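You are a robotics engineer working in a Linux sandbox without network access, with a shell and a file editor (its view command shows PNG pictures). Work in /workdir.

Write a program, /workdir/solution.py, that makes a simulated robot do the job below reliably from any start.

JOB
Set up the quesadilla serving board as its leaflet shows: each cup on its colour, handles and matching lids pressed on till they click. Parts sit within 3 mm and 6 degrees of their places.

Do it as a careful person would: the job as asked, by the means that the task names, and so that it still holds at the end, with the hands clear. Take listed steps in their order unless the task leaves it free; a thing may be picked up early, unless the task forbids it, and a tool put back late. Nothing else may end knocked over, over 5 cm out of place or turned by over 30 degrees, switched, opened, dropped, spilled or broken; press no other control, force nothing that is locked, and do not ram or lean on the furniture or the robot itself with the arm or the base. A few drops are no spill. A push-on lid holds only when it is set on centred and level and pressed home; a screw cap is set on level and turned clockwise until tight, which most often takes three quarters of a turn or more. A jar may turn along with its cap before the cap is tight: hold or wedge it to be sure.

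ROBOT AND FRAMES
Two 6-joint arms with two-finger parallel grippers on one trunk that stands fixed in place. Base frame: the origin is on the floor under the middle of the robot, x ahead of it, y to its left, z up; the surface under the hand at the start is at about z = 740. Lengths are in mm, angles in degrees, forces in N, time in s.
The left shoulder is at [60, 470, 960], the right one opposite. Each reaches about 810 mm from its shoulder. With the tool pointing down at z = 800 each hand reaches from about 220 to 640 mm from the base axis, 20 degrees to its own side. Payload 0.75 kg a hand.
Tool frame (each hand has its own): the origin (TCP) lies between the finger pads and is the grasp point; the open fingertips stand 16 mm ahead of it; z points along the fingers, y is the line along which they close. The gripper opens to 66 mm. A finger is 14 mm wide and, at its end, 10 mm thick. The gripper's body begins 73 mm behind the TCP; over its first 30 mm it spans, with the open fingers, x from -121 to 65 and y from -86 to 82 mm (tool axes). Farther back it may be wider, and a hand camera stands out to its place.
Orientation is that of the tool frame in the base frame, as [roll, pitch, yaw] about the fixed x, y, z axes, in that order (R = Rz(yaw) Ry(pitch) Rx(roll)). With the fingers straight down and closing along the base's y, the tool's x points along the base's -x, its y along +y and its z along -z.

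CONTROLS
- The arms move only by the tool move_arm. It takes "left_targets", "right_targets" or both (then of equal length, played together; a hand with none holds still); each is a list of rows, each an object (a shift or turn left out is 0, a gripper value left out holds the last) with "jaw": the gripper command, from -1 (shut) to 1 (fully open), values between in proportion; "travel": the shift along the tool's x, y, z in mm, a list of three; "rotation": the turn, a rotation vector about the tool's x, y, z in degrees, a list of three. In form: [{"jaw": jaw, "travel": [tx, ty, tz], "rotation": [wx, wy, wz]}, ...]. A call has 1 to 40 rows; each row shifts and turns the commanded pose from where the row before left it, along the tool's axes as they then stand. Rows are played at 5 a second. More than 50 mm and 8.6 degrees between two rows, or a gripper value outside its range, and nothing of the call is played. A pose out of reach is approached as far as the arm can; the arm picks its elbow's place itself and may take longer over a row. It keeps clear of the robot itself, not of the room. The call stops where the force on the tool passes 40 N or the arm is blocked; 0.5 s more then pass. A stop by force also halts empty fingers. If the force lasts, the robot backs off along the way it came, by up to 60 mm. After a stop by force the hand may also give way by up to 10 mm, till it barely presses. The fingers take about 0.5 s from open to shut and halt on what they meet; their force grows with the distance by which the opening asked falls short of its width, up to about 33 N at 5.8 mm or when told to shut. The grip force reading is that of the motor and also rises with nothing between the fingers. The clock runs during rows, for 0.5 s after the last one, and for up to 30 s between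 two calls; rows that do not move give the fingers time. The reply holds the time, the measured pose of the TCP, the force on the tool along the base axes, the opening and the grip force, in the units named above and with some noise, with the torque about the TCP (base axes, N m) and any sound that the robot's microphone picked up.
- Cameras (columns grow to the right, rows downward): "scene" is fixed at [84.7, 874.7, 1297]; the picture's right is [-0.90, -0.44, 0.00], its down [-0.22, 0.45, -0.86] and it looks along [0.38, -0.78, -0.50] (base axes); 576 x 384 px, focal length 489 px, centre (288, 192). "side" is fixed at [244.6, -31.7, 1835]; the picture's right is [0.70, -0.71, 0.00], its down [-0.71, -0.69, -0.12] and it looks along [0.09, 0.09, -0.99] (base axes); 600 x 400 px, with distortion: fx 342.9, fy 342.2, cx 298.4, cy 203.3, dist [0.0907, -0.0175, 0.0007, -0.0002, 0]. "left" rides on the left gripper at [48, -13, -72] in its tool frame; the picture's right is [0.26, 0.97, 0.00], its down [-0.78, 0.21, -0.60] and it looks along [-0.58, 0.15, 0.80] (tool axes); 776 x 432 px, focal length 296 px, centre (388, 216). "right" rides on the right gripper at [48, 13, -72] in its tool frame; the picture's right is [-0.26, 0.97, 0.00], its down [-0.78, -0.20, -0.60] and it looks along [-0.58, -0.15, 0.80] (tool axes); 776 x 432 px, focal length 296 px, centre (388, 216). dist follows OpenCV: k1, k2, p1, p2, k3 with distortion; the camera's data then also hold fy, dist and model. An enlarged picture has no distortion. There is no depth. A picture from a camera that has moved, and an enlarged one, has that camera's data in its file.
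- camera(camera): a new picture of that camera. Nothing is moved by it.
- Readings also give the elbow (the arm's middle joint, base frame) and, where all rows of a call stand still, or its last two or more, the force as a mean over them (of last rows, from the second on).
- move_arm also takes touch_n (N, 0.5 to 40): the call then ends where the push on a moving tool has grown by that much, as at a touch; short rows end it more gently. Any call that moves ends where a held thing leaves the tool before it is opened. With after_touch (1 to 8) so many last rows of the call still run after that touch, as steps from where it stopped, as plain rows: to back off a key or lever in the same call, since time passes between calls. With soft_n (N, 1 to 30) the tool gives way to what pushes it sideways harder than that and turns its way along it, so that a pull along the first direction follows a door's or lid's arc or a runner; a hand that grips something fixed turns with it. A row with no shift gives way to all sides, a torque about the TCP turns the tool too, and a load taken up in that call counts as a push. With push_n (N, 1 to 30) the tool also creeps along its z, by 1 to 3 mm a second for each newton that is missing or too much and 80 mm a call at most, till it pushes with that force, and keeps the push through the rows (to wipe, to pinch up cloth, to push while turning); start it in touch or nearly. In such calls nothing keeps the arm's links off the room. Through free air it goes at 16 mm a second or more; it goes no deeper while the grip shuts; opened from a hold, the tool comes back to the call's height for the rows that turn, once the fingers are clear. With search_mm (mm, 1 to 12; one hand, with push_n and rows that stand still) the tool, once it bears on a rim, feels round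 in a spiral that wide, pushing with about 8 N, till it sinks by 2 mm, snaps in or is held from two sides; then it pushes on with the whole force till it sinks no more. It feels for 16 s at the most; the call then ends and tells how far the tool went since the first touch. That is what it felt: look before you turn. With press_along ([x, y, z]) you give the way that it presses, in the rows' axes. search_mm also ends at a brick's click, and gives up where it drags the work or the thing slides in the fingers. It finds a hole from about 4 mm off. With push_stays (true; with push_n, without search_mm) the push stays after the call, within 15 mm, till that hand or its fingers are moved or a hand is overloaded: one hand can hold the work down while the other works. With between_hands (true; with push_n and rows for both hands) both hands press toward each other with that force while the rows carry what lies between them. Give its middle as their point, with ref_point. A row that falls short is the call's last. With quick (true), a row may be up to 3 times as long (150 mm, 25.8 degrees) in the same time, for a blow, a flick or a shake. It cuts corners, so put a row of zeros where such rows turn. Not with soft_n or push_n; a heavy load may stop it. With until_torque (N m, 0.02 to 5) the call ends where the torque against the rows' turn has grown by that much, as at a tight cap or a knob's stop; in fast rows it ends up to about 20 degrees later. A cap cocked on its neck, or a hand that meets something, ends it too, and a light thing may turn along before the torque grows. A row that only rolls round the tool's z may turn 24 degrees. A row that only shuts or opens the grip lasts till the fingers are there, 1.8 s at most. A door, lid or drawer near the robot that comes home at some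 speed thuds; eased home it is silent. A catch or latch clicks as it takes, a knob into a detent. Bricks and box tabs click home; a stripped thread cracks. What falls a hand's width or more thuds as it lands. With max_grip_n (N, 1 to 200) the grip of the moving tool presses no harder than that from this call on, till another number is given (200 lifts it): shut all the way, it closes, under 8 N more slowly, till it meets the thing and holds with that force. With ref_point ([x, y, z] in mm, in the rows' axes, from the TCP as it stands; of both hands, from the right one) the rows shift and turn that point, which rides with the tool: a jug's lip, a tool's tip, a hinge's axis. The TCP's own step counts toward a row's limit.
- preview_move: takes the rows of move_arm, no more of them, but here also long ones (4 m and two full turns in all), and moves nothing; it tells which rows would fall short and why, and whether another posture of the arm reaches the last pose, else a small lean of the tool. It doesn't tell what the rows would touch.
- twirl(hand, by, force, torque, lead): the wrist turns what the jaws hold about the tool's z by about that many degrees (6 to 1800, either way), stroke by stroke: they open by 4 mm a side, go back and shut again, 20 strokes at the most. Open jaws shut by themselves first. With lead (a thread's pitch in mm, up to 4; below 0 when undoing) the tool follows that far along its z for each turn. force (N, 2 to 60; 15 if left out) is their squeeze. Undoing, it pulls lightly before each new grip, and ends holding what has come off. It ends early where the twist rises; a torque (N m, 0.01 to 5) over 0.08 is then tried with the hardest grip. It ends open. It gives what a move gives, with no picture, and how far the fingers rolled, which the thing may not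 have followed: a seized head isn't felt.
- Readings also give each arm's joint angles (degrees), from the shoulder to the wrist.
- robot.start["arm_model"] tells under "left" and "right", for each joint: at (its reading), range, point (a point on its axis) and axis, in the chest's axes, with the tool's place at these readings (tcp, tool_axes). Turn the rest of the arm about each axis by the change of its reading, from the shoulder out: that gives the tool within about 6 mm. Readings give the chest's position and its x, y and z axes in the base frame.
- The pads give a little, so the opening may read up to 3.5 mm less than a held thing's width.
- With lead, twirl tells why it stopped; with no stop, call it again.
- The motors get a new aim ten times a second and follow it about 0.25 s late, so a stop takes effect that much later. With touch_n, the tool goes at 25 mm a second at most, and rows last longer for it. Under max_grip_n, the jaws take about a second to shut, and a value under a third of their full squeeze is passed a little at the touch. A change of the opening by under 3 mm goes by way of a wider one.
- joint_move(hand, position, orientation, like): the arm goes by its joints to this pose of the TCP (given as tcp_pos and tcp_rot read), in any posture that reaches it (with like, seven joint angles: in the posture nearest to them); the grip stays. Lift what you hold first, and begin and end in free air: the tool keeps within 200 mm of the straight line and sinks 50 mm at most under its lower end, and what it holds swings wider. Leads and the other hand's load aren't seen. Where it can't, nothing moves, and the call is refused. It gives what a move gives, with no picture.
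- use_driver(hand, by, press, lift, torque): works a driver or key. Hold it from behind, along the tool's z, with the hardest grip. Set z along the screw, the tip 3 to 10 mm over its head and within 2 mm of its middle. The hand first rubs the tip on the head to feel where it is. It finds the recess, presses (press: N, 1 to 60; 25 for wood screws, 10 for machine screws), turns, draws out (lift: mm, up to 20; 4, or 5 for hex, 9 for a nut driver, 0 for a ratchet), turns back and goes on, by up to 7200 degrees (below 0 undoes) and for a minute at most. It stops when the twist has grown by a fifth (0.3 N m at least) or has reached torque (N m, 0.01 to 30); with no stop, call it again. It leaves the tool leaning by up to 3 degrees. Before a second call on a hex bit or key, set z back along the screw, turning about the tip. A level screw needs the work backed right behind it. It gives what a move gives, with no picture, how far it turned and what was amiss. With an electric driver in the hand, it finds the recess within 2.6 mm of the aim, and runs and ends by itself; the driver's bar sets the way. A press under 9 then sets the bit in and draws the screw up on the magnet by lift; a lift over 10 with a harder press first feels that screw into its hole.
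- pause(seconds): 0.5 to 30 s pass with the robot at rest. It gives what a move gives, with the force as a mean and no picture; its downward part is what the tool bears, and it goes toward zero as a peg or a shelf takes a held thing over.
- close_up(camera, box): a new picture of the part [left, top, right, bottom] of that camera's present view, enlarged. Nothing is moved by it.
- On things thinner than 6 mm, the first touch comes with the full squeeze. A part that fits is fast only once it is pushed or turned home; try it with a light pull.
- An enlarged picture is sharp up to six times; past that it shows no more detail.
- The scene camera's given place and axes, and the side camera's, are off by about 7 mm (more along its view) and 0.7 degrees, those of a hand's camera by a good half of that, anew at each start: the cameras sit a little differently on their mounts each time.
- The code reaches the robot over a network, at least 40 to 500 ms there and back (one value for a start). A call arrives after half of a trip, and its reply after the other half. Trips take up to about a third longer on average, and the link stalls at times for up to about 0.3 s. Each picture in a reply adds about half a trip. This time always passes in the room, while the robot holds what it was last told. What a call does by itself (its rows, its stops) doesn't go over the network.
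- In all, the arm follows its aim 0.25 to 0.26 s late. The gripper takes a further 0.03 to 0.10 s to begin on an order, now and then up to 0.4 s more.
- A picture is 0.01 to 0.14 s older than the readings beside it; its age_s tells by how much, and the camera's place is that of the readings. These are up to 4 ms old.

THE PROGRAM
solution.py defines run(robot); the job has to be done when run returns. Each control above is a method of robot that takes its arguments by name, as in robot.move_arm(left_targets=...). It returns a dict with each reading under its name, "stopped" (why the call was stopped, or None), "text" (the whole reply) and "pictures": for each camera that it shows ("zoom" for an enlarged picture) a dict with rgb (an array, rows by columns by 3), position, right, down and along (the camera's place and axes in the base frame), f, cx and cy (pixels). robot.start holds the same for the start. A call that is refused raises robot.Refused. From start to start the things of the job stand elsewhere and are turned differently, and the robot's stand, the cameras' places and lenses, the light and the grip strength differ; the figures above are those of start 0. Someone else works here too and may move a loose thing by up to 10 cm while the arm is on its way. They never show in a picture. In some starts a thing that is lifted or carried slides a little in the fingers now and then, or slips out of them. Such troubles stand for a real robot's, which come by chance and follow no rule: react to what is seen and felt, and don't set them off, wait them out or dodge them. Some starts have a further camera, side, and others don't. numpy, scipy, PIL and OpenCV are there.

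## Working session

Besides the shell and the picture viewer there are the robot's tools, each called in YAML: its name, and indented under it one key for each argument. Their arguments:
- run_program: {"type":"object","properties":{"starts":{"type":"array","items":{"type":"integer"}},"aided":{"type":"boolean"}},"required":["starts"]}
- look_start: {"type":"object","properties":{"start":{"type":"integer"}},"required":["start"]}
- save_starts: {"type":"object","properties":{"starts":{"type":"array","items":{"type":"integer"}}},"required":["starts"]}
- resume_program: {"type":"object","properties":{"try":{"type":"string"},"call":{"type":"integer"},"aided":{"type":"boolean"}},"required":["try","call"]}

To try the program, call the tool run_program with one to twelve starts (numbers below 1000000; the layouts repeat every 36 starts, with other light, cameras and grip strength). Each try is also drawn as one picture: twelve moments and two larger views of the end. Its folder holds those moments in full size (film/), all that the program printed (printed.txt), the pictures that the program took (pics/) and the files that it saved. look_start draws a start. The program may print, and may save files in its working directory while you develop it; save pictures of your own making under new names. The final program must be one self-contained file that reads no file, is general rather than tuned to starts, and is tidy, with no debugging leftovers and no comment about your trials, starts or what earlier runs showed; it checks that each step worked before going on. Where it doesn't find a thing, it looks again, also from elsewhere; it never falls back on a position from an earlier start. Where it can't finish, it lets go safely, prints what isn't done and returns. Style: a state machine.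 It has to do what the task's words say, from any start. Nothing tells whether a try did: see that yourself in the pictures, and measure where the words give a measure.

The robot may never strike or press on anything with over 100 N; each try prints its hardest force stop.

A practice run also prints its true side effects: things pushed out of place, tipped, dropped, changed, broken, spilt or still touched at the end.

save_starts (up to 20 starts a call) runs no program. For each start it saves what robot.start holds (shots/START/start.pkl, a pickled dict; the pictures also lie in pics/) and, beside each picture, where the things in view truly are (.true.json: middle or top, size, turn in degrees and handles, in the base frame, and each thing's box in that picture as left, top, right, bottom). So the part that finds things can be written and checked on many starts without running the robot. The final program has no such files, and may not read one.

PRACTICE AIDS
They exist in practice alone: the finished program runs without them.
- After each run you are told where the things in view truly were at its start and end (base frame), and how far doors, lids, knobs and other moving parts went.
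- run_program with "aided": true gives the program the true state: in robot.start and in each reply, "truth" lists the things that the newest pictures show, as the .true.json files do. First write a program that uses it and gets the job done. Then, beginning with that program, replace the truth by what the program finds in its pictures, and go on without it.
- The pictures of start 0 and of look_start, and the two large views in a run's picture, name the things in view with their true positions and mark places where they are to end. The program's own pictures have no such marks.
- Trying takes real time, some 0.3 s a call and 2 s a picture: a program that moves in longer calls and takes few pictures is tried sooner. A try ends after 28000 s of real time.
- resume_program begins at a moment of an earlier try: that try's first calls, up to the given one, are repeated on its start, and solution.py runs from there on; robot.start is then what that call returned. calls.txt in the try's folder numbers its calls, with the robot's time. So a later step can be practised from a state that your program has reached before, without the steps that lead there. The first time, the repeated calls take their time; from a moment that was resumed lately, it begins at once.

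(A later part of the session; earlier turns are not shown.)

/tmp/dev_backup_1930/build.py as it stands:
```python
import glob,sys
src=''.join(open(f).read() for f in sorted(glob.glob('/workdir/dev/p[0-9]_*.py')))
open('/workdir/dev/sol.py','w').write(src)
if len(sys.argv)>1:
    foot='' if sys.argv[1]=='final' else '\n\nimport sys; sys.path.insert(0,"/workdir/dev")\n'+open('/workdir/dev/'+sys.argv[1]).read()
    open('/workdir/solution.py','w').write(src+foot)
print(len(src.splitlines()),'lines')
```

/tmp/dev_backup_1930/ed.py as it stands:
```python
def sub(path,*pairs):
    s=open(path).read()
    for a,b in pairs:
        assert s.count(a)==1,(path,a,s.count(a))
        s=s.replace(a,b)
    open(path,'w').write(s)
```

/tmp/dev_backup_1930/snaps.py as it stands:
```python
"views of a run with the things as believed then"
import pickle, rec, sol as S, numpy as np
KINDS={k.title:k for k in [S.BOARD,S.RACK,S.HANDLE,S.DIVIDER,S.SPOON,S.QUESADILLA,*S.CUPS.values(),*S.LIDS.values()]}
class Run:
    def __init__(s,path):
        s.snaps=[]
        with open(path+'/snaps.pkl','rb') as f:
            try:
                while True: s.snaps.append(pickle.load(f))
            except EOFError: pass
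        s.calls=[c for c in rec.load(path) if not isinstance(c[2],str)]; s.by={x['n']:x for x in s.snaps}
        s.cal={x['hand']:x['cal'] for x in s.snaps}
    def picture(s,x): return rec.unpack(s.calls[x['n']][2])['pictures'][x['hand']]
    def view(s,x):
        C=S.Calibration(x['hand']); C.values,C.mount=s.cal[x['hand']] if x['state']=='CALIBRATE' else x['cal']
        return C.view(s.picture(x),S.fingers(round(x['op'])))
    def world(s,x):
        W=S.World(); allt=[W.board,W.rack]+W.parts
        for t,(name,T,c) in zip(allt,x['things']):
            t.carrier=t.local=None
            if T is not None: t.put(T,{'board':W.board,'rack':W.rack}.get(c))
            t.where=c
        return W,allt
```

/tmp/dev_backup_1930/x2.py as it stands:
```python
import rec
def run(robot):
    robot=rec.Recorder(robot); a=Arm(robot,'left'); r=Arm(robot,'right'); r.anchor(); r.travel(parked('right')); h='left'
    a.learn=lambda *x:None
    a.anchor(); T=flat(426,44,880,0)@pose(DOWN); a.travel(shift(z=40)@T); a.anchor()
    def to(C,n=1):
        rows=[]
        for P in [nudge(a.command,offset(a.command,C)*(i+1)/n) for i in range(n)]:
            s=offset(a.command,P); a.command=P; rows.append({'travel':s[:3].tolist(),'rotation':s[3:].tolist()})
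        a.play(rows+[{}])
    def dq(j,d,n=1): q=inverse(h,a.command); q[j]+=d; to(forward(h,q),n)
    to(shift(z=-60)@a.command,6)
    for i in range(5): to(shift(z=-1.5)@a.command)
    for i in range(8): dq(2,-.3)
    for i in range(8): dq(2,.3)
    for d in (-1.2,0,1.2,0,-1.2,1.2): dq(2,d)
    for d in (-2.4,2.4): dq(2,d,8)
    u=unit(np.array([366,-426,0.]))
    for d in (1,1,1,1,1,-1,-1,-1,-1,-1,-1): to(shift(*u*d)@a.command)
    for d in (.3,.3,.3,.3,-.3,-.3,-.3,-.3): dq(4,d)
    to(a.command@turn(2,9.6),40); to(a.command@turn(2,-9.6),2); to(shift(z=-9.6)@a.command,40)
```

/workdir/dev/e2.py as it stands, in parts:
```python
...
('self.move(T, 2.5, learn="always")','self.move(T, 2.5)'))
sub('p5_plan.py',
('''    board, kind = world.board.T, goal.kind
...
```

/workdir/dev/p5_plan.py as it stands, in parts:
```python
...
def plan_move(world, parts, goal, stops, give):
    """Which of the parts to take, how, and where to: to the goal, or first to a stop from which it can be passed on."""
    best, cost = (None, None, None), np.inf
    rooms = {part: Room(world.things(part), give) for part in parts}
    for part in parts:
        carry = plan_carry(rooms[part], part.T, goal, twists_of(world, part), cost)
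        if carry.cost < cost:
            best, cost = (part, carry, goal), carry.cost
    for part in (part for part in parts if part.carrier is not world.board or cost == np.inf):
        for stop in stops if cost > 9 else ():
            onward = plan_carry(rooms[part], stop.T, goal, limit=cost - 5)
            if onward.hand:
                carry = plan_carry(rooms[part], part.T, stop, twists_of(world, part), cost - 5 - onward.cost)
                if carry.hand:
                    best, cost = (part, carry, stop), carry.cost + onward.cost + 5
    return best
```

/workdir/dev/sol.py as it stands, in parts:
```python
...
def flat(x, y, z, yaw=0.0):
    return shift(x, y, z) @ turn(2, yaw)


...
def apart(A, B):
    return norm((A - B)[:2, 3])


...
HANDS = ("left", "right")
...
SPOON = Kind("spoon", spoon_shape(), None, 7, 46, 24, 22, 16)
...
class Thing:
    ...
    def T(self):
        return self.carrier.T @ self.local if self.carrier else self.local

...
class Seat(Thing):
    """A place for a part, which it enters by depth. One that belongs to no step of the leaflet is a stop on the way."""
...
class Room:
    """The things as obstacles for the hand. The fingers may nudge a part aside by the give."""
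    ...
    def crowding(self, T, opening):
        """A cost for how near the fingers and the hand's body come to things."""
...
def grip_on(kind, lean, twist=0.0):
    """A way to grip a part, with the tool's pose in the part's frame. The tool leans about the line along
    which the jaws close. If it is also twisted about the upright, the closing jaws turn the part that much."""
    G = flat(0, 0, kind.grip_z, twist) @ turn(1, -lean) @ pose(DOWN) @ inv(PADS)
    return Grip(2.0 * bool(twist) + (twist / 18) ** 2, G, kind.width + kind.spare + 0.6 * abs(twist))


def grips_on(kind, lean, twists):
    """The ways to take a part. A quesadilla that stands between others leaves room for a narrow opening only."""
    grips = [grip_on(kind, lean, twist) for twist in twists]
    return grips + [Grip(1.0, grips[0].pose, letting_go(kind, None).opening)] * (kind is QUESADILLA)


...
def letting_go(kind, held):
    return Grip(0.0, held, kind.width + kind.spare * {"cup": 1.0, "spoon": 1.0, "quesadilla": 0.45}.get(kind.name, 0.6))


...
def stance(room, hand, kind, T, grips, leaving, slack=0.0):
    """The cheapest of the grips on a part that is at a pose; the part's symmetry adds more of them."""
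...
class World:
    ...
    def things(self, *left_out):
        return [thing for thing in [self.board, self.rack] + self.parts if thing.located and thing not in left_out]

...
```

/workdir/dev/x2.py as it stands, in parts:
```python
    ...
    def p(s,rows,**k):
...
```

```bash
cd /workdir/dev; sed -n 60,200p mock.py; export OMP_NUM_THREADS=1; (python mock.py 1 > /tmp/m1.txt 2>&1 &  python mock.py 2 > /tmp/m2.txt 2>&1; wait); tail -n 12 /tmp/m1.txt /tmp/m2.txt; grep -h ===== /tmp/mock/1_0/log.txt /tmp/mock/2_0/log.txt | grep -e spoon -e quesa | cut -c1-150
```

```text
        for h in HANDS:
            T=forward(h,s.q[h]); r|={h+'_tcp_pos':T[:3,3].round(1),h+'_tcp_rot':Rotation.from_matrix(T[:3,:3]).as_euler('xyz',degrees=True).round(1),h+'_opening':round(s.op[h],1),h+'_joint angles':[0]*7,h+'_contact_force':[0,0,0],h+'_grip_force':0}
        return r
    def seats(s,k):
        out=[s.board.T@l for st in LEAFLET_STEPS for kk,l in st if kk.name==k.name and k.name in CLEAR and k.name!='lid']+[s.rack.T@l for kk,l in RACK_SEATS if kk is k]
        return out+[o.T@shift(z=28.5) for o in s.objs if k.name=='lid' and o.kind.name=='cup' and lean_of(o.T)<8]
    def contact(s,o,T):
        "the shift that keeps a part out of what is under it"
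        k=o.kind
        for P in s.seats(k) if lean_of(T)<12 else ():
            d=(P-T)[:3,3]; r=norm(d[:2])
            if r<12 and d[2]>-k.depth:
                if r<CLEAR[k.name] or o.inside:
                    o.inside=True; push=np.r_[d[:2]*max(0,1-(2 if k.name=='cup' else .5)/max(r,1e-6)),max(0,d[2]+(k.clicks and not o.fast))]
                    if k.clicks and not o.fast and d[2]>2: o.fast=True; s.heard.append('snap')
                    if o.fast: push[2]=d[2]
                    return push
                return np.array([0,0,d[2]+k.depth])
        if o.fast: return min(((P-T)[:3,3] for P in s.seats(k)),key=norm)
        o.inside=False; pts=apply(T,k.shape.corners); floor=np.full(len(pts),740.)
        for b,z in ((s.board,764),(s.rack,758)): floor[b.kind.shape.solids[0].depth(apply(inv(b.T),np.c_[pts[:,:2],0*floor+750]))<0]=z
        return np.array([0,0,max(0,(floor-pts[:,2]).max())])
    def step(s,h):
        c=inverse(h,s.cmd[h]); s.wander[h]=.8*s.wander[h]+.6*s.rng.normal(size=6)*[.06,.15,.2,.1,.12,.1]
        lever=norm(wrist(h,s.cmd[h])[:2])/500
        lo=np.array([-.15,s.sag[h]-2.2*lever,-.75,-.15,-.25,-.2])+s.wander[h]; hi=np.array([.15,s.sag[h],0,.2,.25,.2])+s.wander[h]
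        s.q[h]=c-np.clip(c-s.q[h],lo,hi); s.comply(h)
    def comply(s,h):
        o=s.load[h]; T=s.true(h)
        if o:
            d=s.contact(o,T@o.rel[h])
            if d.any(): s.q[h]=inverse(h,s.cal[h].reading(shift(*d)@T)); T=s.true(h)
            if sum(x is o for x in s.load.values())==1: o.T=T@o.rel[h]
            if s.lifts in s.slides and o.T[2,3]>835:
                x,z,a=s.slides.pop(s.lifts); o.rel[h]=PADS@shift(x,0,z)@turn(1,a)@inv(PADS)@o.rel[h]; s.note('SLIDE',o.kind.title,x,z,a)
            if s.slip_at is not None and o.T[2,3]>s.slip_at: s.slip_at=None; s.note('SLIP',o.kind.title); s.drop(h,True)
        s.watch(h,T)
    def watch(s,h,T):
        hand=Shape(fingers(round(s.op[h])).solids+HAND_BODY); held=s.load[h]
        if apply(T,hand.corners)[:,2].min()<739: s.note('HIT table by',h)
        for o in s.objs:
            if o is held or norm((o.T-T)[:3,3])>300: continue
            p=apply(inv(T)@o.T,o.kind.shape.skin); d=min(x.depth(p).min() for x in hand.solids)
            if o.kind in (BOARD,RACK): d=min(d,o.kind.shape.solids[0].depth(apply(inv(o.T)@T,hand.corners)).min())
            if d<-1.5: s.note('HIT',o.kind.title,'by',h,'hand')
            if held and o.kind not in (BOARD,RACK) and (held.kind.name,o.kind.name)!=('lid','cup') and apart(o.T,held.T)<120:
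                p=apply(inv(o.T)@held.T,held.kind.shape.skin)
                if min(x.depth(p).min() for x in o.kind.shape.solids)<-1.5: s.note('HIT',o.kind.title,'by held',held.kind.title)
    def drop(s,h,slip=False):
        o=s.load[h]; s.load[h]=None; s.op[h]=.1 if slip else s.op[h]
        if o in s.load.values(): return
        o.hand=None; k=o.kind
        if o.fast: return
        if slip:
            down=s.rng.random()<s.lying and not k.round
            for i in range(200):
                P=flat(*(o.T[:2,3]+s.rng.normal(size=2)*(15+i)),800,yaw_of(o.T)+s.rng.normal()*20)@turn(0,s.rng.choice([90,-90]) if down or k in (SPOON,DIVIDER) else 0)
                if s.roomy(k,P,4,o): break
            o.T=P
        elif lean_of(o.T)<12: o.T=flat(*o.T[:3,3],yaw_of(o.T))
        z=o.T[2,3]
        for _ in range(300):
            o.T=shift(z=-1)@o.T; d=s.contact(o,o.T); o.T=shift(*d)@o.T
            if d[2]>0: break
        if slip: s.note('lands',o.T[:3,3].round(),'lean',round(lean_of(o.T)))
        elif z-o.T[2,3]>8: s.note('FELL',k.title,round(z-o.T[2,3]))
    def jaws(s,h,w):
        T=s.true(h)
        if s.load[h]:
            if w>s.op[h]+1: s.drop(h); s.op[h]=w
            return
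        for o in s.objs[2:] if w<s.op[h] else ():
            if norm((o.T-T)[:3,3])>120: continue
            g=np.mgrid[-2:8.5:2.5,-s.op[h]/2:s.op[h]/2:.25,4:16.5:2].reshape(3,-1).T; p=apply(inv(o.T)@T,g); y=g[np.min([x.depth(p) for x in o.kind.shape.solids],0)<0,1]
            if len(y) and np.ptp(y)>w:
                rel=inv(T)@o.T; rel=shift(y=-(y.min()+y.max())/2)@rel; width=np.ptp(y)
                if abs(rel[1,1])>.6 and o.kind in (HANDLE,DIVIDER,QUESADILLA):
                    a=np.cross(rel[:3,1],[0,np.sign(rel[1,1]),0]); rel=PADS@pose(rot(unit(a)*np.arcsin(min(1,norm(a)))/RAD))@inv(PADS)@rel; rel[1,3]=0; width=o.kind.width
                o.rel=getattr(o,'rel',{})|{h:rel}; o.hand=h; s.load[h]=o; s.op[h]=max(width-1.2,2); s.lifts+=1; o.inside=o.inside or any(norm((P-o.T)[:3,3])<3 for P in s.seats(o.kind))
                if s.lifts in s.slips: s.slip_at=o.T[2,3]+s.slips[s.lifts]
                return
        s.op[h]=max(w,.1)
    def move_arm(s,left_targets=None,right_targets=None,push_n=None,press_along=None,search_mm=None,max_grip_n=None,**k):
        s.n+=1; h='left' if left_targets else 'right'; rows=left_targets or right_targets; assert 1<=len(rows)<=40; short=False
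        for r in rows: assert norm(r.get('travel',0))<=50 and norm(r.get('rotation',0))<=8.6,r
        for r in rows:
            s.cmd[h]=nudge(s.cmd[h],np.r_[r.get('travel',[0,0,0]),r.get('rotation',[0,0,0])]); q=inverse(h,s.cmd[h])
            short|=norm(wrist(h,s.cmd[h]))>605.8 or q[1]>-8.7 or q[4]>126 or max(abs(q[3]),abs(q[5]))>175
            s.step(h)
            if 'jaw' in r: s.jaws(h,(r['jaw']+1)*33)
        stopped=None
        if push_n:
            o=s.load[h]; searched=False
            for _ in range(80):
                z=s.true(h)[2,3]; s.q[h]=inverse(h,shift(z=-(4 if push_n>10 and o and o.inside else 1))@forward(h,s.q[h])); s.comply(h)
                if s.true(h)[2,3]>z-.05:
                    near=[P for P in s.seats(o.kind) if apart(P,o.T)<4] if search_mm and not o.inside and not searched else []; searched=True
                    if not near or s.rng.random()<.2: break
                    s.q[h]=inverse(h,shift(*(near[0]-o.T)[:2,3])@forward(h,s.q[h]))
            stopped='sank' if search_mm and o and o.inside else None
            for g in HANDS: s.cmd[g]=forward(g,s.q[g]+(Arm.EASY if stopped and g==h else 0))
        if 'touch_n' in k:
            stopped='touch'
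            for g in HANDS: s.cmd[g]=forward(g,s.q[g]+(Arm.EASY if g==h else 0))
        if s.lifts in s.moves and not s.load[h] and len(rows)>9: s.shove(s.moves.pop(s.lifts))
        r=s.reply(stopped); r['text']+='\nout of reach'*bool(short); return r
    def shove(s,name):
        os_=[o for o in s.objs if o.kind.name==name and (o is s.board or o.T[2,3]<745)]
        if not os_: return
        o=os_[s.rng.integers(len(os_))]; riders=[x for x in s.objs[2:] if o.kind in (BOARD,RACK) and o.kind.shape.solids[0].depth(apply(inv(o.T),[[*x.T[:2,3],750]]))[0]<0]
        for i in range(300):
            a=s.rng.uniform(0,6.3); r=s.rng.uniform(40,100)*(1-i/320); P=shift(r*np.cos(a),r*np.sin(a))@o.T@turn(2,s.rng.normal()*8)
            if s.roomy(o.kind,P,12,o,*riders) and 270<P[0,3]<680:
                for x in riders: x.T=P@inv(o.T)@x.T
                o.T=P; s.note('MOVED',o.kind.title,round(r)); return
    def joint_move(s,hand,position,orientation,like=None):
        s.n+=1; s.cmd[hand]=pose(Rotation.from_euler('xyz',orientation,degrees=True).as_matrix(),position); s.step(hand); return s.reply()
    def pause(s,seconds): s.n+=1; return s.reply()
    def camera(s,camera):
        s.n+=1; h=camera; F=s.true(h)@s.cal[h].mount; eye=F[:3,3]; D=s.rays@F[:3,:3].T.astype('f4')
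        with np.errstate(divide='ignore'): depth=np.where(D[...,2]<-1e-3,(740-eye[2])/D[...,2],1e5).astype('f4')
        X=eye+D*depth[...,None]; table=(X[...,0]>215)&(X[...,0]<900)&(abs(X[...,1])<750)
        im=np.where(table[...,None],np.float32([235,190,138]),np.float32([120,130,160])); depth[~table]=1e5; L=unit(np.array([.3,.4,1]))
        items=[(o,o.kind.shape.solids,o.T) for o in s.objs]+[(None,fingers(round(s.op[g])).solids+(HAND_BODY if g!=h else []),s.true(g)) for g in HANDS]
        for o,solids,T in items:
            e=apply(inv(T),eye)
            for x in solids:
                C=apply(inv(F)@T,x.corners)
                if C[:,2].max()<5: continue
                uv=C[:,:2]/np.maximum(C[:,2:],1)*296+(388,216); a=np.clip(uv.min(0)-2,0,(776,432)).astype(int); b=np.clip(uv.max(0)+2,0,(776,432)).astype(int)
                if (b<=a).any(): continue
                w=np.s_[a[1]:b[1],a[0]:b[0]]; ray=D[w].reshape(-1,3)@T[:3,:3].astype('f4'); N=x.planes[:,:3].astype('f4'); st=(N@e+x.planes[:,3]).astype('f4')
                sl=ray@N.T; sl[sl==0]=1e-9; t=-st/sl; en=np.where(sl<0,t,0); i=en.argmax(1); en=en.max(1); hit=(en<np.where(sl>0,t,1e5).min(1))&(en<depth[w].ravel())&(en>0)
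                if hit.any():
                    n=N[i[hit]]; c=paint(o,e+ray[hit]*en[hit,None],n,ray[hit]) if o else np.float32([40,38,38])
                    m=hit.reshape(depth[w].shape); im[w][m]=c*(.72+.28*(n@T[:3,:3].T@L))[:,None]; depth[w][m]=en[hit]
        im=np.clip(cv2.GaussianBlur(im,(0,0),.8)+s.rng.normal(size=im.shape)*2,0,255).astype('u1'); R=forward(h,s.q[h])@nominal_mount(h)
        r=s.reply(); r['pictures']={h:dict(rgb=im,position=R[:3,3],right=R[:3,0],down=R[:3,1],along=R[:3,2],f=296,cx=388,cy=216)}; return r
    def verdict(s):
        bad=[]
        for st in LEAFLET_STEPS:
==> /tmp/m1.txt <==
545 INSERT: the spoon does not go down into its place
start 1 {} DONE 788 calls 150s

==> /tmp/m2.txt <==
98 INSERT: the handle did not click
557 INSERT: the spoon does not go down into its place
   mock 811 HIT divider by held quesadilla
start 2 {} DONE 887 calls 166s
442 ===== spoon from [300.8 144.4 744.2] to [105.0  63.0]  right cost 2.6 lean 32 open 31
482 ===== spoon from [294.8 194.3 744.0] to [105.0   0.0]  right cost 7.5 lean 48 open 31
521 ===== spoon from [288.6 243.9 744.1] to [105.0 -63.0]  left cost 8.2 lean 40 open 31
582 ===== quesadilla from [554.5 148.9 742.7] to [-40.0 -72.0] RELAY left cost 1.4 lean 16 open 25
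617 ===== quesadilla from [314.4 -38.9 764.0] to [-10.5   0.0]  right cost 2.2 lean 0 open 25
658 ===== quesadilla from [556.4 182.3 742.2] to [-39.5   0.0]  left cost 6.1 lean 16 open 25
698 ===== quesadilla from [465.1 224.4 741.1] to [-68.5   0.0]  left cost 3.8 lean 0 open 25
737 ===== quesadilla from [589.6  87.2 741.9] to [-97.5   0.0]  left cost 8.2 lean 24 open 25
454 ===== spoon from [319.4 136.6 744.0] to [105.0  63.0]  right cost 2.9 lean 32 open 31
496 ===== spoon from [311.6 186.3 744.0] to [105.0   0.0]  right cost 8.0 lean 48 open 31
532 ===== spoon from [303.8 235.8 744.1] to [ 50.0 -80.0] RELAY left cost 0.0 lean 0 open 31
585 ===== spoon from [319.3 136.6 744.0] to [105.0 -63.0]  right cost 3.4 lean 32 open 31
636 ===== quesadilla from [581.9 118.1 742.8] to [-40.0 -72.0] RELAY left cost 1.3 lean 24 open 25
677 ===== quesadilla from [308.4 -57.2 764.1] to [-10.5   0.0]  right cost 2.6 lean 0 open 25
716 ===== quesadilla from [586.9 219.9 742.1] to [-39.5   0.0]  left cost 6.7 lean 24 open 25
757 ===== quesadilla from [496.1 162.3 741.1] to [-68.5   0.0]  left cost 5.1 lean 8 open 25
798 ===== quesadilla from [381.2 -26.7 764.0] to [-68.5   0.0]  right cost 3.5 lean 0 open 20
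838 ===== quesadilla from [528.3 -11.6 740.1] to [-97.5   0.0]  right cost 11.1 lean 24 open 39
```

```bash
cd /workdir/dev; cat > t19.py <<'E'
import snaps,sol as S,numpy as np
from sol import *
R=snaps.Run('/workdir/runs/022_start37'); x=R.by[478]; W,allt=R.world(x)
part=min((p for p in W.parts if p.kind is SPOON),key=lambda p:apart(p.T,flat(287,199,0)))
seat=Seat(SPOON,flat(105,0,-16),W.board,16,4)
room=Room(W.things(part),0)
gap=Room.gap; log=[]
def g(s,*a): r=gap(s,*a); log.append(r); return r
Room.gap=g
for hand in HANDS:
  for lean in SPOON.leans:
    held=grip_on(SPOON,lean).pose
    a=stance(room,hand,SPOON,seat.T,[letting_go(SPOON,held)],True); b=stance(room,hand,SPOON,part.T,grips_on(SPOON,lean,(0,)),False)
    if a.pose is not None: log.clear(); room.crowding(seat.T@a.pose,a.opening)
    print(hand,lean,'%.1f %.1f'%(a.cost,b.cost),np.round(log[:2],1) if a.pose is not None else '')
E
python t19.py
```

```text
left 0 inf 0.0 
left 8 inf 0.3 
left 16 inf 0.6 
left 24 inf 0.8 
left 32 inf 1.3 
left 40 inf 1.4 
left 48 inf 1.4 
left 56 inf inf 
right 0 0.0 inf [16. 99.]
right 8 0.0 inf [16.  97.5]
right 16 0.1 inf [14.4 86.7]
right 24 0.2 inf [12.5 74.8]
right 32 0.3 inf [11.1 62.1]
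right 40 0.5 inf [ 8.2 48.7]
right 48 2.1 2.0 [ 4.1 44.2]
right 56 inf inf 
```

```bash
cd /workdir/dev; cat > e.py <<'E'
from ed import sub
sub('p5_plan.py',
('''    best, cost = (None, None, None), np.inf
''','''    best, cost, detour = (None, None, None), np.inf, 3 if goal.kind is SPOON else 5
'''),
('if cost > 9 else ()','if cost > detour + 4 else ()'),('limit=cost - 5)','limit=cost - detour)'),('cost - 5 - onward.cost','cost - detour - onward.cost'),('onward.cost + 5','onward.cost + detour'))
E
python e.py; python build.py x2.py
```

```text
1916 lines
```

run_program:
  starts: [44,45,46,48,49,50,51,52]
  aided: true

```text
start 44: the program ran to its end; ended at 1283 s after 747 calls; force stops 0; side effects: none; picture: runs/023_start44/film.png
truly, at the start (base frame, mm): serving board middle [424.0, 84.0, 757.0], turned -88.0 degrees; divider middle [447.0, 414.0, 769.0], turned -90.0 degrees; divider middle [447.0, 384.0, 769.0], turned -90.0 degrees; divider middle [447.0, 354.0, 769.0], turned -90.0 degrees; divider middle [447.0, 324.0, 769.0], turned -90.0 degrees; divider middle [446.0, 294.0, 769.0], turned -90.0 degrees; dip spoon middle [367.0, 405.0, 786.0], turned -90.0 degrees; dip spoon middle [367.0, 355.0, 786.0], turned -90.0 degrees; dip spoon middle [366.0, 305.0, 786.0], turned -90.0 degrees; toasted quesadilla middle [598.0, 438.0, 766.0], turned 93.0 degrees; toasted quesadilla middle [685.0, 321.0, 766.0], turned -12.0 degrees; toasted quesadilla middle [600.0, 318.0, 770.0], turned -90.0 degrees; toasted quesadilla middle [600.0, 284.0, 770.0], turned -90.0 degrees; salsa cup middle [502.0, -141.0, 757.0], turned -126.0 degrees; sour cream cup middle [654.0, 78.0, 757.0], turned 120.0 degrees; guacamole cup middle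 [373.0, -135.0, 757.0], turned 174.0 degrees
truly, at the end (base frame, mm): serving board middle [425.0, 84.0, 757.0], turned -89.0 degrees; divider middle [425.0, 79.0, 775.0], turned -89.0 degrees; divider middle [425.0, 108.0, 775.0], turned -89.0 degrees; divider middle [424.0, 137.0, 775.0], turned -89.0 degrees; divider middle [423.0, 166.0, 775.0], turned -89.0 degrees; divider middle [423.0, 195.0, 775.0], turned -89.0 degrees; dip spoon middle [428.0, -22.0, 790.0], turned -88.0 degrees; dip spoon middle [489.0, -20.0, 790.0], turned -90.0 degrees; dip spoon middle [364.0, -22.0, 790.0], turned -88.0 degrees; toasted quesadilla middle [425.0, 95.0, 790.0], turned 91.0 degrees; toasted quesadilla middle [679.0, 295.0, 749.0], turned 169.0 degrees; toasted quesadilla middle [424.0, 123.0, 790.0], turned -89.0 degrees; toasted quesadilla middle [423.0, 153.0, 790.0], turned -89.0 degrees; salsa cup middle [466.0, -184.0, 757.0], turned 101.0 degrees; sour cream cup middle [510.0, 51.0, 781.0], turned 158.0 degrees; guacamole cup middle [383.0, -197.0, 757.0], turned 143.0 degrees
263 ALIGN: the right arm did not get there: the held thing left the tool
298 ALIGN: the left arm did not get there: the held thing left the tool
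320 ALIGN: the left arm did not get there: the held thing left the tool
355 ALIGN: the right arm did not get there: the held thing left the tool
399 INSERT: the spoon seems to have moved in the fingers
578 INSERT: the quesadilla does not go down into its place
585 SHOW: the left arm did not get there: the held thing left the tool
616 GRASP: the hand does not get to the quesadilla
718 SHOW: the left arm did not get there: the held thing left the tool
746 Not done: a red cup is not in its place.
746 Not done: a white cup is not in its place.
746 Not done: a green cup is not in its place.
746 Not done: a red lid is not in its place.
746 Not done: a white lid is not in its place.
746 Not done: a green lid is not in its place.
746 Not done: a quesadilla is not in its place.
747 747 calls 924

start 45: the program ran to its end; ended at 1366 s after 766 calls; force stops 0; side effects: none; picture: runs/023_start45/film.png
truly, at the start (base frame, mm): serving board middle [425.0, 54.0, 757.0], turned -90.0 degrees; divider middle [424.0, 418.0, 769.0], turned -91.0 degrees; divider middle [423.0, 388.0, 769.0], turned -91.0 degrees; divider middle [423.0, 358.0, 769.0], turned -91.0 degrees; divider middle [423.0, 328.0, 769.0], turned -91.0 degrees; divider middle [422.0, 298.0, 769.0], turned -91.0 degrees; dip spoon middle [344.0, 409.0, 786.0], turned -91.0 degrees; dip spoon middle [343.0, 359.0, 786.0], turned -91.0 degrees; dip spoon middle [342.0, 309.0, 786.0], turned -91.0 degrees; toasted quesadilla middle [504.0, 329.0, 766.0], turned 176.0 degrees; toasted quesadilla middle [664.0, 73.0, 766.0], turned 102.0 degrees; toasted quesadilla middle [616.0, 294.0, 770.0], turned -95.0 degrees; toasted quesadilla middle [614.0, 260.0, 770.0], turned -95.0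 degrees; salsa cup middle [474.0, -155.0, 757.0], turned 87.0 degrees; sour cream cup middle [723.0, -178.0, 757.0], turned 117.0 degrees; guacamole cup middle [393.0, -208.0, 757.0], turned 129.0 degrees
truly, at the end (base frame, mm): serving board middle [425.0, 54.0, 757.0], turned -90.0 degrees; divider middle [425.0, 79.0, 775.0], turned -90.0 degrees; divider middle [425.0, 107.0, 775.0], turned -90.0 degrees; divider middle [426.0, 137.0, 775.0], turned -90.0 degrees; divider middle [425.0, 166.0, 775.0], turned -90.0 degrees; divider middle [426.0, 49.0, 775.0], turned -90.0 degrees; dip spoon middle [489.0, -51.0, 790.0], turned -91.0 degrees; dip spoon middle [361.0, -51.0, 790.0], turned -90.0 degrees; dip spoon middle [426.0, -50.0, 790.0], turned -89.0 degrees; toasted quesadilla middle [584.0, 31.0, 747.0], turned 64.0 degrees; toasted quesadilla middle [423.0, 150.0, 790.0], turned 90.0 degrees; toasted quesadilla middle [415.0, 90.0, 790.0], turned -90.0 degrees; toasted quesadilla middle [419.0, 89.0, 841.0], turned -86.0 degrees; salsa cup middle [451.0, -165.0, 757.0], turned -81.0 degrees; sour cream cup middle [425.0, 1.0, 772.0], turned -178.0 degrees; guacamole cup middle [379.0, -141.0, 765.0], turned 146.0 degrees
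255 ALIGN: the right arm did not get there: the held thing left the tool
287 ALIGN: the right arm did not get there: the held thing left the tool
309 ALIGN: the right arm did not get there: the held thing left the tool
352 GRASP: the hand does not get to the green cup
363 GRASP: the hand does not get to the green cup
374 GRASP: the hand does not get to the green cup
385 GRASP: the hand does not get to the green cup
402 ALIGN: the right arm did not get there: the held thing left the tool
422 CHOOSE: no way found to bring a red cup to its place
423 CHOOSE: no way found to bring a red cup to its place
424 CHOOSE: no way found to bring a red cup to its place
425 CHOOSE: no way found to bring a red cup to its place
426 CHOOSE: no way found to bring a red cup to its place
427 CHOOSE: no way found to bring a red cup to its place
428 CHOOSE: no way found to bring a red cup to its place
429 CHOOSE: no way found to bring a red cup to its place
629 SHOW: the left arm did not get there: the held thing left the tool
670 ALIGN: the left arm did not get there: the held thing left the tool
701 ALIGN: the left arm did not get there: the held thing left the tool
765 Not done: a red cup is not in its place.
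765 Not done: a green cup is not in its place.
765 Not done: a red lid is not in its place.
765 Not done: a green lid is not in its place.
765 Not done: a quesadilla is not in its place.
765 Not done: a quesadilla is not in its place.
765 Not done: a quesadilla is not in its place.
766 766 calls 935

start 46: the program ran to its end; ended at 1875 s after 1012 calls; force stops 0; side effects: none; picture: runs/023_start46/film.png
truly, at the start (base frame, mm): serving board middle [399.0, -68.0, 757.0], turned -90.0 degrees; divider middle [383.0, 246.0, 769.0], turned -94.0 degrees; divider middle [381.0, 216.0, 769.0], turned -94.0 degrees; divider middle [379.0, 186.0, 769.0], turned -94.0 degrees; divider middle [377.0, 156.0, 769.0], turned -94.0 degrees; divider middle [375.0, 126.0, 769.0], turned -94.0 degrees; dip spoon middle [303.0, 241.0, 786.0], turned -94.0 degrees; dip spoon middle [299.0, 191.0, 786.0], turned -94.0 degrees; dip spoon middle [296.0, 141.0, 786.0], turned -94.0 degrees; toasted quesadilla middle [534.0, 286.0, 766.0], turned 97.0 degrees; toasted quesadilla middle [589.0, 178.0, 770.0], turned -88.0 degrees; toasted quesadilla middle [590.0, 144.0, 770.0], turned -88.0 degrees; toasted quesadilla middle [591.0, 110.0, 770.0], turned -88.0 degrees; salsa cup middle [385.0, -282.0, 757.0], turned 98.0 degrees; sour cream cup middle [677.0, -366.0, 757.0], turned 177.0 degrees; guacamole cup middle [301.0, -335.0, 757.0], turned -107.0 degrees
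truly, at the end (base frame, mm): serving board middle [400.0, -69.0, 757.0], turned -90.0 degrees; divider middle [400.0, -73.0, 775.0], turned 90.0 degrees; divider middle [400.0, -44.0, 775.0], turned 90.0 degrees; divider middle [400.0, -15.0, 775.0], turned 90.0 degrees; divider middle [400.0, 13.0, 775.0], turned -90.0 degrees; divider middle [400.0, 44.0, 775.0], turned -90.0 degrees; dip spoon middle [337.0, -175.0, 790.0], turned -90.0 degrees; dip spoon middle [400.0, -174.0, 790.0], turned -89.0 degrees; dip spoon middle [464.0, -173.0, 790.0], turned -90.0 degrees; toasted quesadilla middle [382.0, 25.0, 806.0], turned -91.0 degrees; toasted quesadilla middle [328.0, -28.0, 805.0], turned -179.0 degrees; toasted quesadilla middle [328.0, -5.0, 771.0], turned 41.0 degrees; toasted quesadilla middle [591.0, 110.0, 770.0], turned -88.0 degrees; salsa cup middle [338.0, -122.0, 772.0], turned 131.0 degrees; sour cream cup middle [401.0, -122.0, 772.0], turned -100.0 degrees; guacamole cup middle [464.0, -122.0, 772.0], turned -105.0 degrees
254 ALIGN: the right arm did not get there: the held thing left the tool
278 ALIGN: the right arm did not get there: the held thing left the tool
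328 ALIGN: the right arm did not get there: the held thing left the tool
352 ALIGN: the right arm did not get there: the held thing left the tool
405 ALIGN: the right arm did not get there: the held thing left the tool
548 INSERT: the spoon does not go down into its place
659 INSERT: the spoon seems to have moved in the fingers
755 INSERT: the spoon seems to have moved in the fingers
821 ALIGN: the left arm did not get there: the held thing left the tool
855 SHOW: the left arm did not get there: the held thing left the tool
889 SHOW: the left arm did not get there: the held thing left the tool
930 ALIGN: the left arm did not get there: the held thing left the tool
952 SHOW: the left arm did not get there: the held thing left the tool
1004 APPROACH: the board is not where it was
1011 Not done: a quesadilla is not in its place.
1011 Not done: a quesadilla is not in its place.
1011 Not done: a quesadilla is not in its place.
1011 Not done: a quesadilla is not in its place.
1012 1012 calls 1392

start 48: the program ran to its end; ended at 959 s after 520 calls; force stops 0; side effects: none; picture: runs/023_start48/film.png
truly, at the start (base frame, mm): serving board middle [388.0, -94.0, 757.0], turned -90.0 degrees; divider middle [429.0, 242.0, 769.0], turned -107.0 degrees; divider middle [420.0, 213.0, 769.0], turned -107.0 degrees; divider middle [412.0, 184.0, 769.0], turned -107.0 degrees; divider middle [403.0, 156.0, 769.0], turned -107.0 degrees; divider middle [395.0, 127.0, 769.0], turned -107.0 degrees; dip spoon middle [349.0, 255.0, 786.0], turned -107.0 degrees; dip spoon middle [335.0, 207.0, 786.0], turned -107.0 degrees; dip spoon middle [321.0, 159.0, 786.0], turned -107.0 degrees; toasted quesadilla middle [685.0, 160.0, 766.0], turned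 -11.0 degrees; toasted quesadilla middle [550.0, 202.0, 770.0], turned -90.0 degrees; toasted quesadilla middle [625.0, -70.0, 766.0], turned -172.0 degrees; toasted quesadilla middle [550.0, 134.0, 770.0], turned -90.0 degrees; salsa cup middle [418.0, -302.0, 757.0], turned 90.0 degrees; sour cream cup middle [525.0, -307.0, 757.0], turned 88.0 degrees; guacamole cup middle [309.0, -297.0, 757.0], turned 88.0 degrees
truly, at the end (base frame, mm): serving board middle [388.0, -94.0, 757.0], turned -90.0 degrees; divider middle [389.0, -98.0, 775.0], turned 90.0 degrees; divider middle [387.0, -69.0, 775.0], turned 91.0 degrees; divider middle [387.0, -40.0, 775.0], turned 91.0 degrees; divider middle [387.0, -11.0, 775.0], turned 90.0 degrees; divider middle [388.0, 18.0, 775.0], turned -90.0 degrees; dip spoon middle [345.0, 257.0, 786.0], turned -106.0 degrees; dip spoon middle [331.0, 209.0, 786.0], turned -106.0 degrees; dip spoon middle [317.0, 157.0, 786.0], turned -102.0 degrees; toasted quesadilla middle [685.0, 160.0, 766.0], turned -11.0 degrees; toasted quesadilla middle [550.0, 202.0, 770.0], turned -90.0 degrees; toasted quesadilla middle [625.0, -70.0, 766.0], turned -172.0 degrees; toasted quesadilla middle [550.0, 134.0, 770.0], turned -90.0 degrees; salsa cup middle [354.0, -200.0, 781.0], turned 76.0 degrees; sour cream cup middle [466.0, -239.0, 781.0], turned 114.0 degrees; guacamole cup middle [359.0, -238.0, 820.0], turned 82.0 degrees
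237 INSERT: the divider does not go down into its place
331 ALIGN: the right arm did not get there: the held thing left the tool
365 ALIGN: the right arm did not get there: the held thing left the tool
398 ALIGN: the right arm did not get there: the held thing left the tool
420 ALIGN: the right arm did not get there: the held thing left the tool
456 ALIGN: the board is not where it was
486 INSERT: the spoon does not go down into its place
517 Not done: a red cup is not in its place.
517 Not done: a white cup is not in its place.
517 Not done: a green cup is not in its place.
517 Not done: a red lid is not in its place.
517 Not done: a white lid is not in its place.
517 Not done: a green lid is not in its place.
517 Not done: a spoon is not in its place.
517 Not done: a spoon is not in its place.
517 Not done: a spoon is not in its place.
517 Not done: a quesadilla is not in its place.
517 Not done: a quesadilla is not in its place.
517 Not done: a quesadilla is not in its place.
517 Not done: a quesadilla is not in its place.
520 520 calls 655

start 49: the program ran to its end; ended at 2515 s after 1284 calls; force stops 0; side effects: s spoon2 on the floor; picture: runs/023_start49/film.png
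truly, at the start (base frame, mm): serving board middle [392.0, 23.0, 757.0], turned -86.0 degrees; divider middle [386.0, 369.0, 769.0], turned -89.0 degrees; divider middle [387.0, 339.0, 769.0], turned -89.0 degrees; divider middle [387.0, 309.0, 769.0], turned -89.0 degrees; divider middle [388.0, 279.0, 769.0], turned -89.0 degrees; divider middle [389.0, 249.0, 769.0], turned -89.0 degrees; dip spoon middle [306.0, 357.0, 786.0], turned -89.0 degrees; dip spoon middle [307.0, 307.0, 786.0], turned -89.0 degrees; dip spoon middle [309.0, 257.0, 786.0], turned -89.0 degrees; toasted quesadilla middle [539.0, 336.0, 770.0], turned -80.0 degrees; toasted quesadilla middle [664.0, 303.0, 766.0], turned -174.0 degrees; toasted quesadilla middle [551.0, 269.0, 770.0], turned -80.0 degrees; toasted quesadilla middle [580.0, 57.0, 766.0], turned -64.0 degrees; salsa cup middle [622.0, -156.0, 757.0], turned -18.0 degrees; sour cream cup middle [423.0, -237.0, 757.0], turned -130.0 degrees; guacamole cup middle [317.0, -221.0, 757.0], turned 101.0 degrees
truly, at the end (base frame, mm): serving board middle [391.0, 23.0, 757.0], turned -87.0 degrees; divider middle [385.0, 134.0, 775.0], turned -86.0 degrees; divider middle [387.0, 105.0, 775.0], turned -87.0 degrees; divider middle [390.0, 47.0, 775.0], turned -87.0 degrees; divider middle [389.0, 77.0, 775.0], turned -87.0 degrees; divider middle [391.0, 19.0, 775.0], turned -87.0 degrees; dip spoon middle [461.0, -79.0, 790.0], turned -87.0 degrees; dip spoon middle [502.0, 97.0, 782.0], turned -86.0 degrees; dip spoon middle [547.0, 401.0, 4.0], turned -134.0 degrees; toasted quesadilla middle [419.0, 89.0, 790.0], turned -90.0 degrees; toasted quesadilla middle [390.0, 34.0, 790.0], turned -87.0 degrees; toasted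 quesadilla middle [492.0, 172.0, 788.0], turned -87.0 degrees; toasted quesadilla middle [386.0, 121.0, 790.0], turned -87.0 degrees; salsa cup middle [542.0, -116.0, 765.0], turned 86.0 degrees; sour cream cup middle [416.0, -245.0, 757.0], turned 108.0 degrees; guacamole cup middle [357.0, -85.0, 781.0], turned -73.0 degrees
232 INSERT: the divider does not go down into its place
278 ALIGN: the right arm did not get there: the held thing left the tool
300 ALIGN: the right arm did not get there: the held thing left the tool
332 ALIGN: the right arm did not get there: the held thing left the tool
354 ALIGN: the right arm did not get there: the held thing left the tool
386 ALIGN: the right arm did not get there: the held thing left the tool
463 ALIGN: the spoon seems to have moved in the fingers
480 ALIGN: the left arm did not get there: it is held back
528 ALIGN: the left arm did not get there: it is held back
568 ALIGN: something holds up the spoon
594 INSERT: the spoon does not go down into its place
619 INSERT: the spoon does not go down into its place
650 INSERT: the spoon does not go down into its place
666 ALIGN: the rack is not where it was
684 ALIGN: the rack is not where it was
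756 ALIGN: the spoon seems to have moved in the fingers
774 ALIGN: something holds up the spoon
792 ALIGN: something holds up the spoon
808 ALIGN: the rack is not where it was
826 ALIGN: the rack is not where it was
844 ALIGN: the rack is not where it was
862 ALIGN: the rack is not where it was
880 ALIGN: the rack is not where it was
898 ALIGN: the rack is not where it was
916 ALIGN: the rack is not where it was
934 ALIGN: the rack is not where it was
952 ALIGN: the rack is not where it was
970 ALIGN: the rack is not where it was
988 ALIGN: the rack is not where it was
1042 INSERT: the quesadilla seems to have moved in the fingers
1058 ALIGN: the left arm did not get there: the held thing left the tool
1090 SHOW: the left arm did not get there: the held thing left the tool
1112 SHOW: the left arm did not get there: the held thing left the tool
1140 GRASP: the hand does not get to the quesadilla
1229 GRASP: the hand does not get to the quesadilla
1283 Not done: a red cup is not in its place.
1283 Not done: a white cup is not in its place.
1283 Not done: a green cup is not in its place.
1283 Not done: a red lid is not in its place.
1283 Not done: a white lid is not in its place.
1283 Not done: a green lid is not in its place.
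1283 Not done: a spoon is not in its place.
1283 Not done: a spoon is not in its place.
1283 Not done: a quesadilla is not in its place.
1283 Not done: a quesadilla is not in its place.
1284 1284 calls 1989

start 50: the program ran to its end; ended at 1333 s after 777 calls; force stops 0; side effects: s half0 was dropped, not set down; s half1 was dropped, not set down; s half2 was dropped, not set down; s half3 was dropped, not set down; picture: runs/023_start50/film.png
truly, at the start (base frame, mm): serving board middle [396.0, 14.0, 757.0], turned 94.0 degrees; divider middle [373.0, 336.0, 769.0], turned -86.0 degrees; divider middle [375.0, 307.0, 769.0], turned -86.0 degrees; divider middle [377.0, 277.0, 769.0], turned -86.0 degrees; divider middle [379.0, 247.0, 769.0], turned -86.0 degrees; divider middle [382.0, 217.0, 769.0], turned -86.0 degrees; dip spoon middle [294.0, 321.0, 786.0], turned -86.0 degrees; dip spoon middle [297.0, 271.0, 786.0], turned -86.0 degrees; dip spoon middle [301.0, 221.0, 786.0], turned -86.0 degrees; toasted quesadilla middle [581.0, 306.0, 770.0], turned -86.0 degrees; toasted quesadilla middle [584.0, 272.0, 770.0], turned -86.0 degrees; toasted quesadilla middle [518.0, 372.0, 766.0], turned -78.0 degrees; toasted quesadilla middle [589.0, 205.0, 770.0], turned -86.0 degrees; salsa cup middle [406.0, -203.0, 757.0], turned 82.0 degrees; sour cream cup middle [526.0, -267.0, 757.0], turned 162.0 degrees; guacamole cup middle [316.0, -218.0, 757.0], turned 101.0 degrees
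truly, at the end (base frame, mm): serving board middle [395.0, 14.0, 757.0], turned 94.0 degrees; divider middle [404.0, -98.0, 775.0], turned 95.0 degrees; divider middle [402.0, -69.0, 775.0], turned 94.0 degrees; divider middle [399.0, -40.0, 775.0], turned 94.0 degrees; divider middle [395.0, 20.0, 775.0], turned -86.0 degrees; divider middle [398.0, -13.0, 775.0], turned -86.0 degrees; dip spoon middle [325.0, 113.0, 790.0], turned -85.0 degrees; dip spoon middle [386.0, 123.0, 790.0], turned -88.0 degrees; dip spoon middle [451.0, 120.0, 790.0], turned -84.0 degrees; toasted quesadilla middle [362.0, 73.0, 785.0], turned -87.0 degrees; toasted quesadilla middle [305.0, -16.0, 771.0], turned 15.0 degrees; toasted quesadilla middle [423.0, 137.0, 790.0], turned -87.0 degrees; toasted quesadilla middle [408.0, 102.0, 788.0], turned -90.0 degrees; salsa cup middle [417.0, -134.0, 820.0], turned 67.0 degrees; sour cream cup middle [421.0, 0.0, 811.0], turned 154.0 degrees; guacamole cup middle [329.0, -126.0, 781.0], turned 133.0 degrees
323 ALIGN: the right arm did not get there: the held thing left the tool
355 ALIGN: the right arm did not get there: the held thing left the tool
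367 APPROACH: the green cup is not where it was
388 ALIGN: the right arm did not get there: the held thing left the tool
410 ALIGN: the right arm did not get there: the held thing left the tool
432 ALIGN: the right arm did not get there: the held thing left the tool
570 SHOW: the left arm did not get there: the held thing left the tool
602 SHOW: the left arm did not get there: the held thing left the tool
643 ALIGN: the left arm did not get there: the held thing left the tool
684 ALIGN: the left arm did not get there: the held thing left the tool
716 SHOW: the left arm did not get there: the held thing left the tool
747 ALIGN: the left arm did not get there: the held thing left the tool
769 CHECK: the board is not where it was
776 Not done: a red cup is not in its place.
776 Not done: a white cup is not in its place.
776 Not done: a green cup is not in its place.
776 Not done: a red lid is not in its place.
776 Not done: a white lid is not in its place.
776 Not done: a green lid is not in its place.
776 Not done: a quesadilla is not in its place.
776 Not done: a quesadilla is not in its place.
776 Not done: a quesadilla is not in its place.
776 Not done: a quesadilla is not in its place.
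777 777 calls 901

start 51: the program ran to its end; ended at 656 s after 333 calls; force stops 0; side effects: none; picture: runs/023_start51/film.png
truly, at the start (base frame, mm): serving board middle [404.0, 29.0, 757.0], turned -89.0 degrees; divider middle [392.0, 348.0, 769.0], turned -94.0 degrees; divider middle [390.0, 318.0, 769.0], turned -94.0 degrees; divider middle [388.0, 288.0, 769.0], turned -94.0 degrees; divider middle [386.0, 258.0, 769.0], turned -94.0 degrees; divider middle [384.0, 228.0, 769.0], turned -94.0 degrees; dip spoon middle [312.0, 343.0, 786.0], turned -94.0 degrees; dip spoon middle [308.0, 294.0, 786.0], turned -94.0 degrees; dip spoon middle [305.0, 244.0, 786.0], turned -94.0 degrees; toasted quesadilla middle [643.0, 83.0, 766.0], turned 179.0 degrees; toasted quesadilla middle [529.0, 323.0, 770.0], turned -85.0 degrees; toasted quesadilla middle [664.0, 256.0, 766.0], turned 172.0 degrees; toasted quesadilla middle [611.0, 174.0, 766.0], turned 85.0 degrees; salsa cup middle [607.0, -124.0, 757.0], turned 6.0 degrees; sour cream cup middle [475.0, -190.0, 757.0], turned -129.0 degrees; guacamole cup middle [380.0, -347.0, 757.0], turned -103.0 degrees
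truly, at the end (base frame, mm): serving board middle [404.0, 30.0, 757.0], turned -89.0 degrees; divider middle [403.0, 55.0, 775.0], turned -89.0 degrees; divider middle [402.0, 84.0, 775.0], turned -89.0 degrees; divider middle [403.0, 113.0, 775.0], turned -89.0 degrees; divider middle [374.0, 143.0, 767.0], turned -162.0 degrees; divider middle [404.0, 26.0, 775.0], turned 91.0 degrees; dip spoon middle [308.0, 337.0, 786.0], turned -93.0 degrees; dip spoon middle [305.0, 287.0, 786.0], turned -93.0 degrees; dip spoon middle [302.0, 236.0, 786.0], turned -93.0 degrees; toasted quesadilla middle [643.0, 83.0, 766.0], turned 179.0 degrees; toasted quesadilla middle [529.0, 323.0, 770.0], turned -85.0 degrees; toasted quesadilla middle [664.0, 256.0, 766.0], turned 172.0 degrees; toasted quesadilla middle [611.0, 174.0, 766.0], turned 85.0 degrees; salsa cup middle [607.0, -124.0, 757.0], turned 6.0 degrees; sour cream cup middle [475.0, -190.0, 757.0], turned -129.0 degrees; guacamole cup middle [380.0, -347.0, 757.0], turned -103.0 degrees
152 INSERT: the divider does not go down into its place
274 ALIGN: the board is not where it was
303 INSERT: the rack is not where it was
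332 Not done: a divider is not in its place.
332 Not done: a red cup is not in its place.
332 Not done: a white cup is not in its place.
332 Not done: a green cup is not in its place.
332 Not done: a red lid is not in its place.
332 Not done: a white lid is not in its place.
332 Not done: a green lid is not in its place.
332 Not done: a spoon is not in its place.
332 Not done: a spoon is not in its place.
332 Not done: a spoon is not in its place.
332 Not done: a quesadilla is not in its place.
332 Not done: a quesadilla is not in its place.
332 Not done: a quesadilla is not in its place.
332 Not done: a quesadilla is not in its place.
333 333 calls 469

start 52: the program ran to its end; ended at 1258 s after 644 calls; force stops 0; side effects: none; picture: runs/023_start52/film.png
truly, at the start (base frame, mm): serving board middle [387.0, 12.0, 757.0], turned -88.0 degrees; divider middle [382.0, 328.0, 769.0], turned -98.0 degrees; divider middle [378.0, 298.0, 769.0], turned -98.0 degrees; divider middle [374.0, 269.0, 769.0], turned -98.0 degrees; divider middle [370.0, 239.0, 769.0], turned -98.0 degrees; divider middle [366.0, 209.0, 769.0], turned -98.0 degrees; dip spoon middle [301.0, 329.0, 786.0], turned -98.0 degrees; dip spoon middle [295.0, 279.0, 786.0], turned -98.0 degrees; dip spoon middle [288.0, 230.0, 786.0], turned -98.0 degrees; toasted quesadilla middle [550.0, 336.0, 770.0], turned -90.0 degrees; toasted quesadilla middle [459.0, 337.0, 766.0], turned 176.0 degrees; toasted quesadilla middle [672.0, 329.0, 766.0], turned 68.0 degrees; toasted quesadilla middle [550.0, 234.0, 770.0], turned -90.0 degrees; salsa cup middle [404.0, -234.0, 757.0], turned 86.0 degrees; sour cream cup middle [506.0, -373.0, 757.0], turned -100.0 degrees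; guacamole cup middle [315.0, -214.0, 757.0], turned 16.0 degrees
truly, at the end (base frame, mm): serving board middle [387.0, 12.0, 757.0], turned -88.0 degrees; divider middle [386.0, 36.0, 775.0], turned -88.0 degrees; divider middle [385.0, 65.0, 775.0], turned -88.0 degrees; divider middle [383.0, 95.0, 775.0], turned -88.0 degrees; divider middle [384.0, 123.0, 775.0], turned -88.0 degrees; divider middle [387.0, 7.0, 775.0], turned -88.0 degrees; dip spoon middle [294.0, 329.0, 786.0], turned -92.0 degrees; dip spoon middle [292.0, 283.0, 786.0], turned -97.0 degrees; dip spoon middle [285.0, 233.0, 786.0], turned -97.0 degrees; toasted quesadilla middle [550.0, 336.0, 770.0], turned -90.0 degrees; toasted quesadilla middle [459.0, 337.0, 766.0], turned 176.0 degrees; toasted quesadilla middle [672.0, 329.0, 766.0], turned 68.0 degrees; toasted quesadilla middle [550.0, 234.0, 770.0], turned -90.0 degrees; salsa cup middle [333.0, -90.0, 781.0], turned 109.0 degrees; sour cream cup middle [389.0, -41.0, 772.0], turned -52.0 degrees; guacamole cup middle [430.0, -92.0, 781.0], turned 44.0 degrees
73 INSERT: the handle did not click
277 ALIGN: the right arm did not get there: the held thing left the tool
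309 ALIGN: the right arm did not get there: the held thing left the tool
343 ALIGN: the right arm did not get there: the held thing left the tool
427 ALIGN: something holds up the spoon
445 ALIGN: something holds up the spoon
463 ALIGN: something holds up the spoon
481 ALIGN: something holds up the spoon
499 ALIGN: something holds up the spoon
517 ALIGN: something holds up the spoon
535 ALIGN: something holds up the spoon
560 INSERT: the spoon does not go down into its place
610 INSERT: the board is not where it was
641 Not done: a red cup is not in its place.
641 Not done: a green cup is not in its place.
641 Not done: a red lid is not in its place.
641 Not done: a green lid is not in its place.
641 Not done: a spoon is not in its place.
641 Not done: a spoon is not in its place.
641 Not done: a spoon is not in its place.
641 Not done: a quesadilla is not in its place.
641 Not done: a quesadilla is not in its place.
641 Not done: a quesadilla is not in its place.
641 Not done: a quesadilla is not in its place.
644 644 calls 916
```

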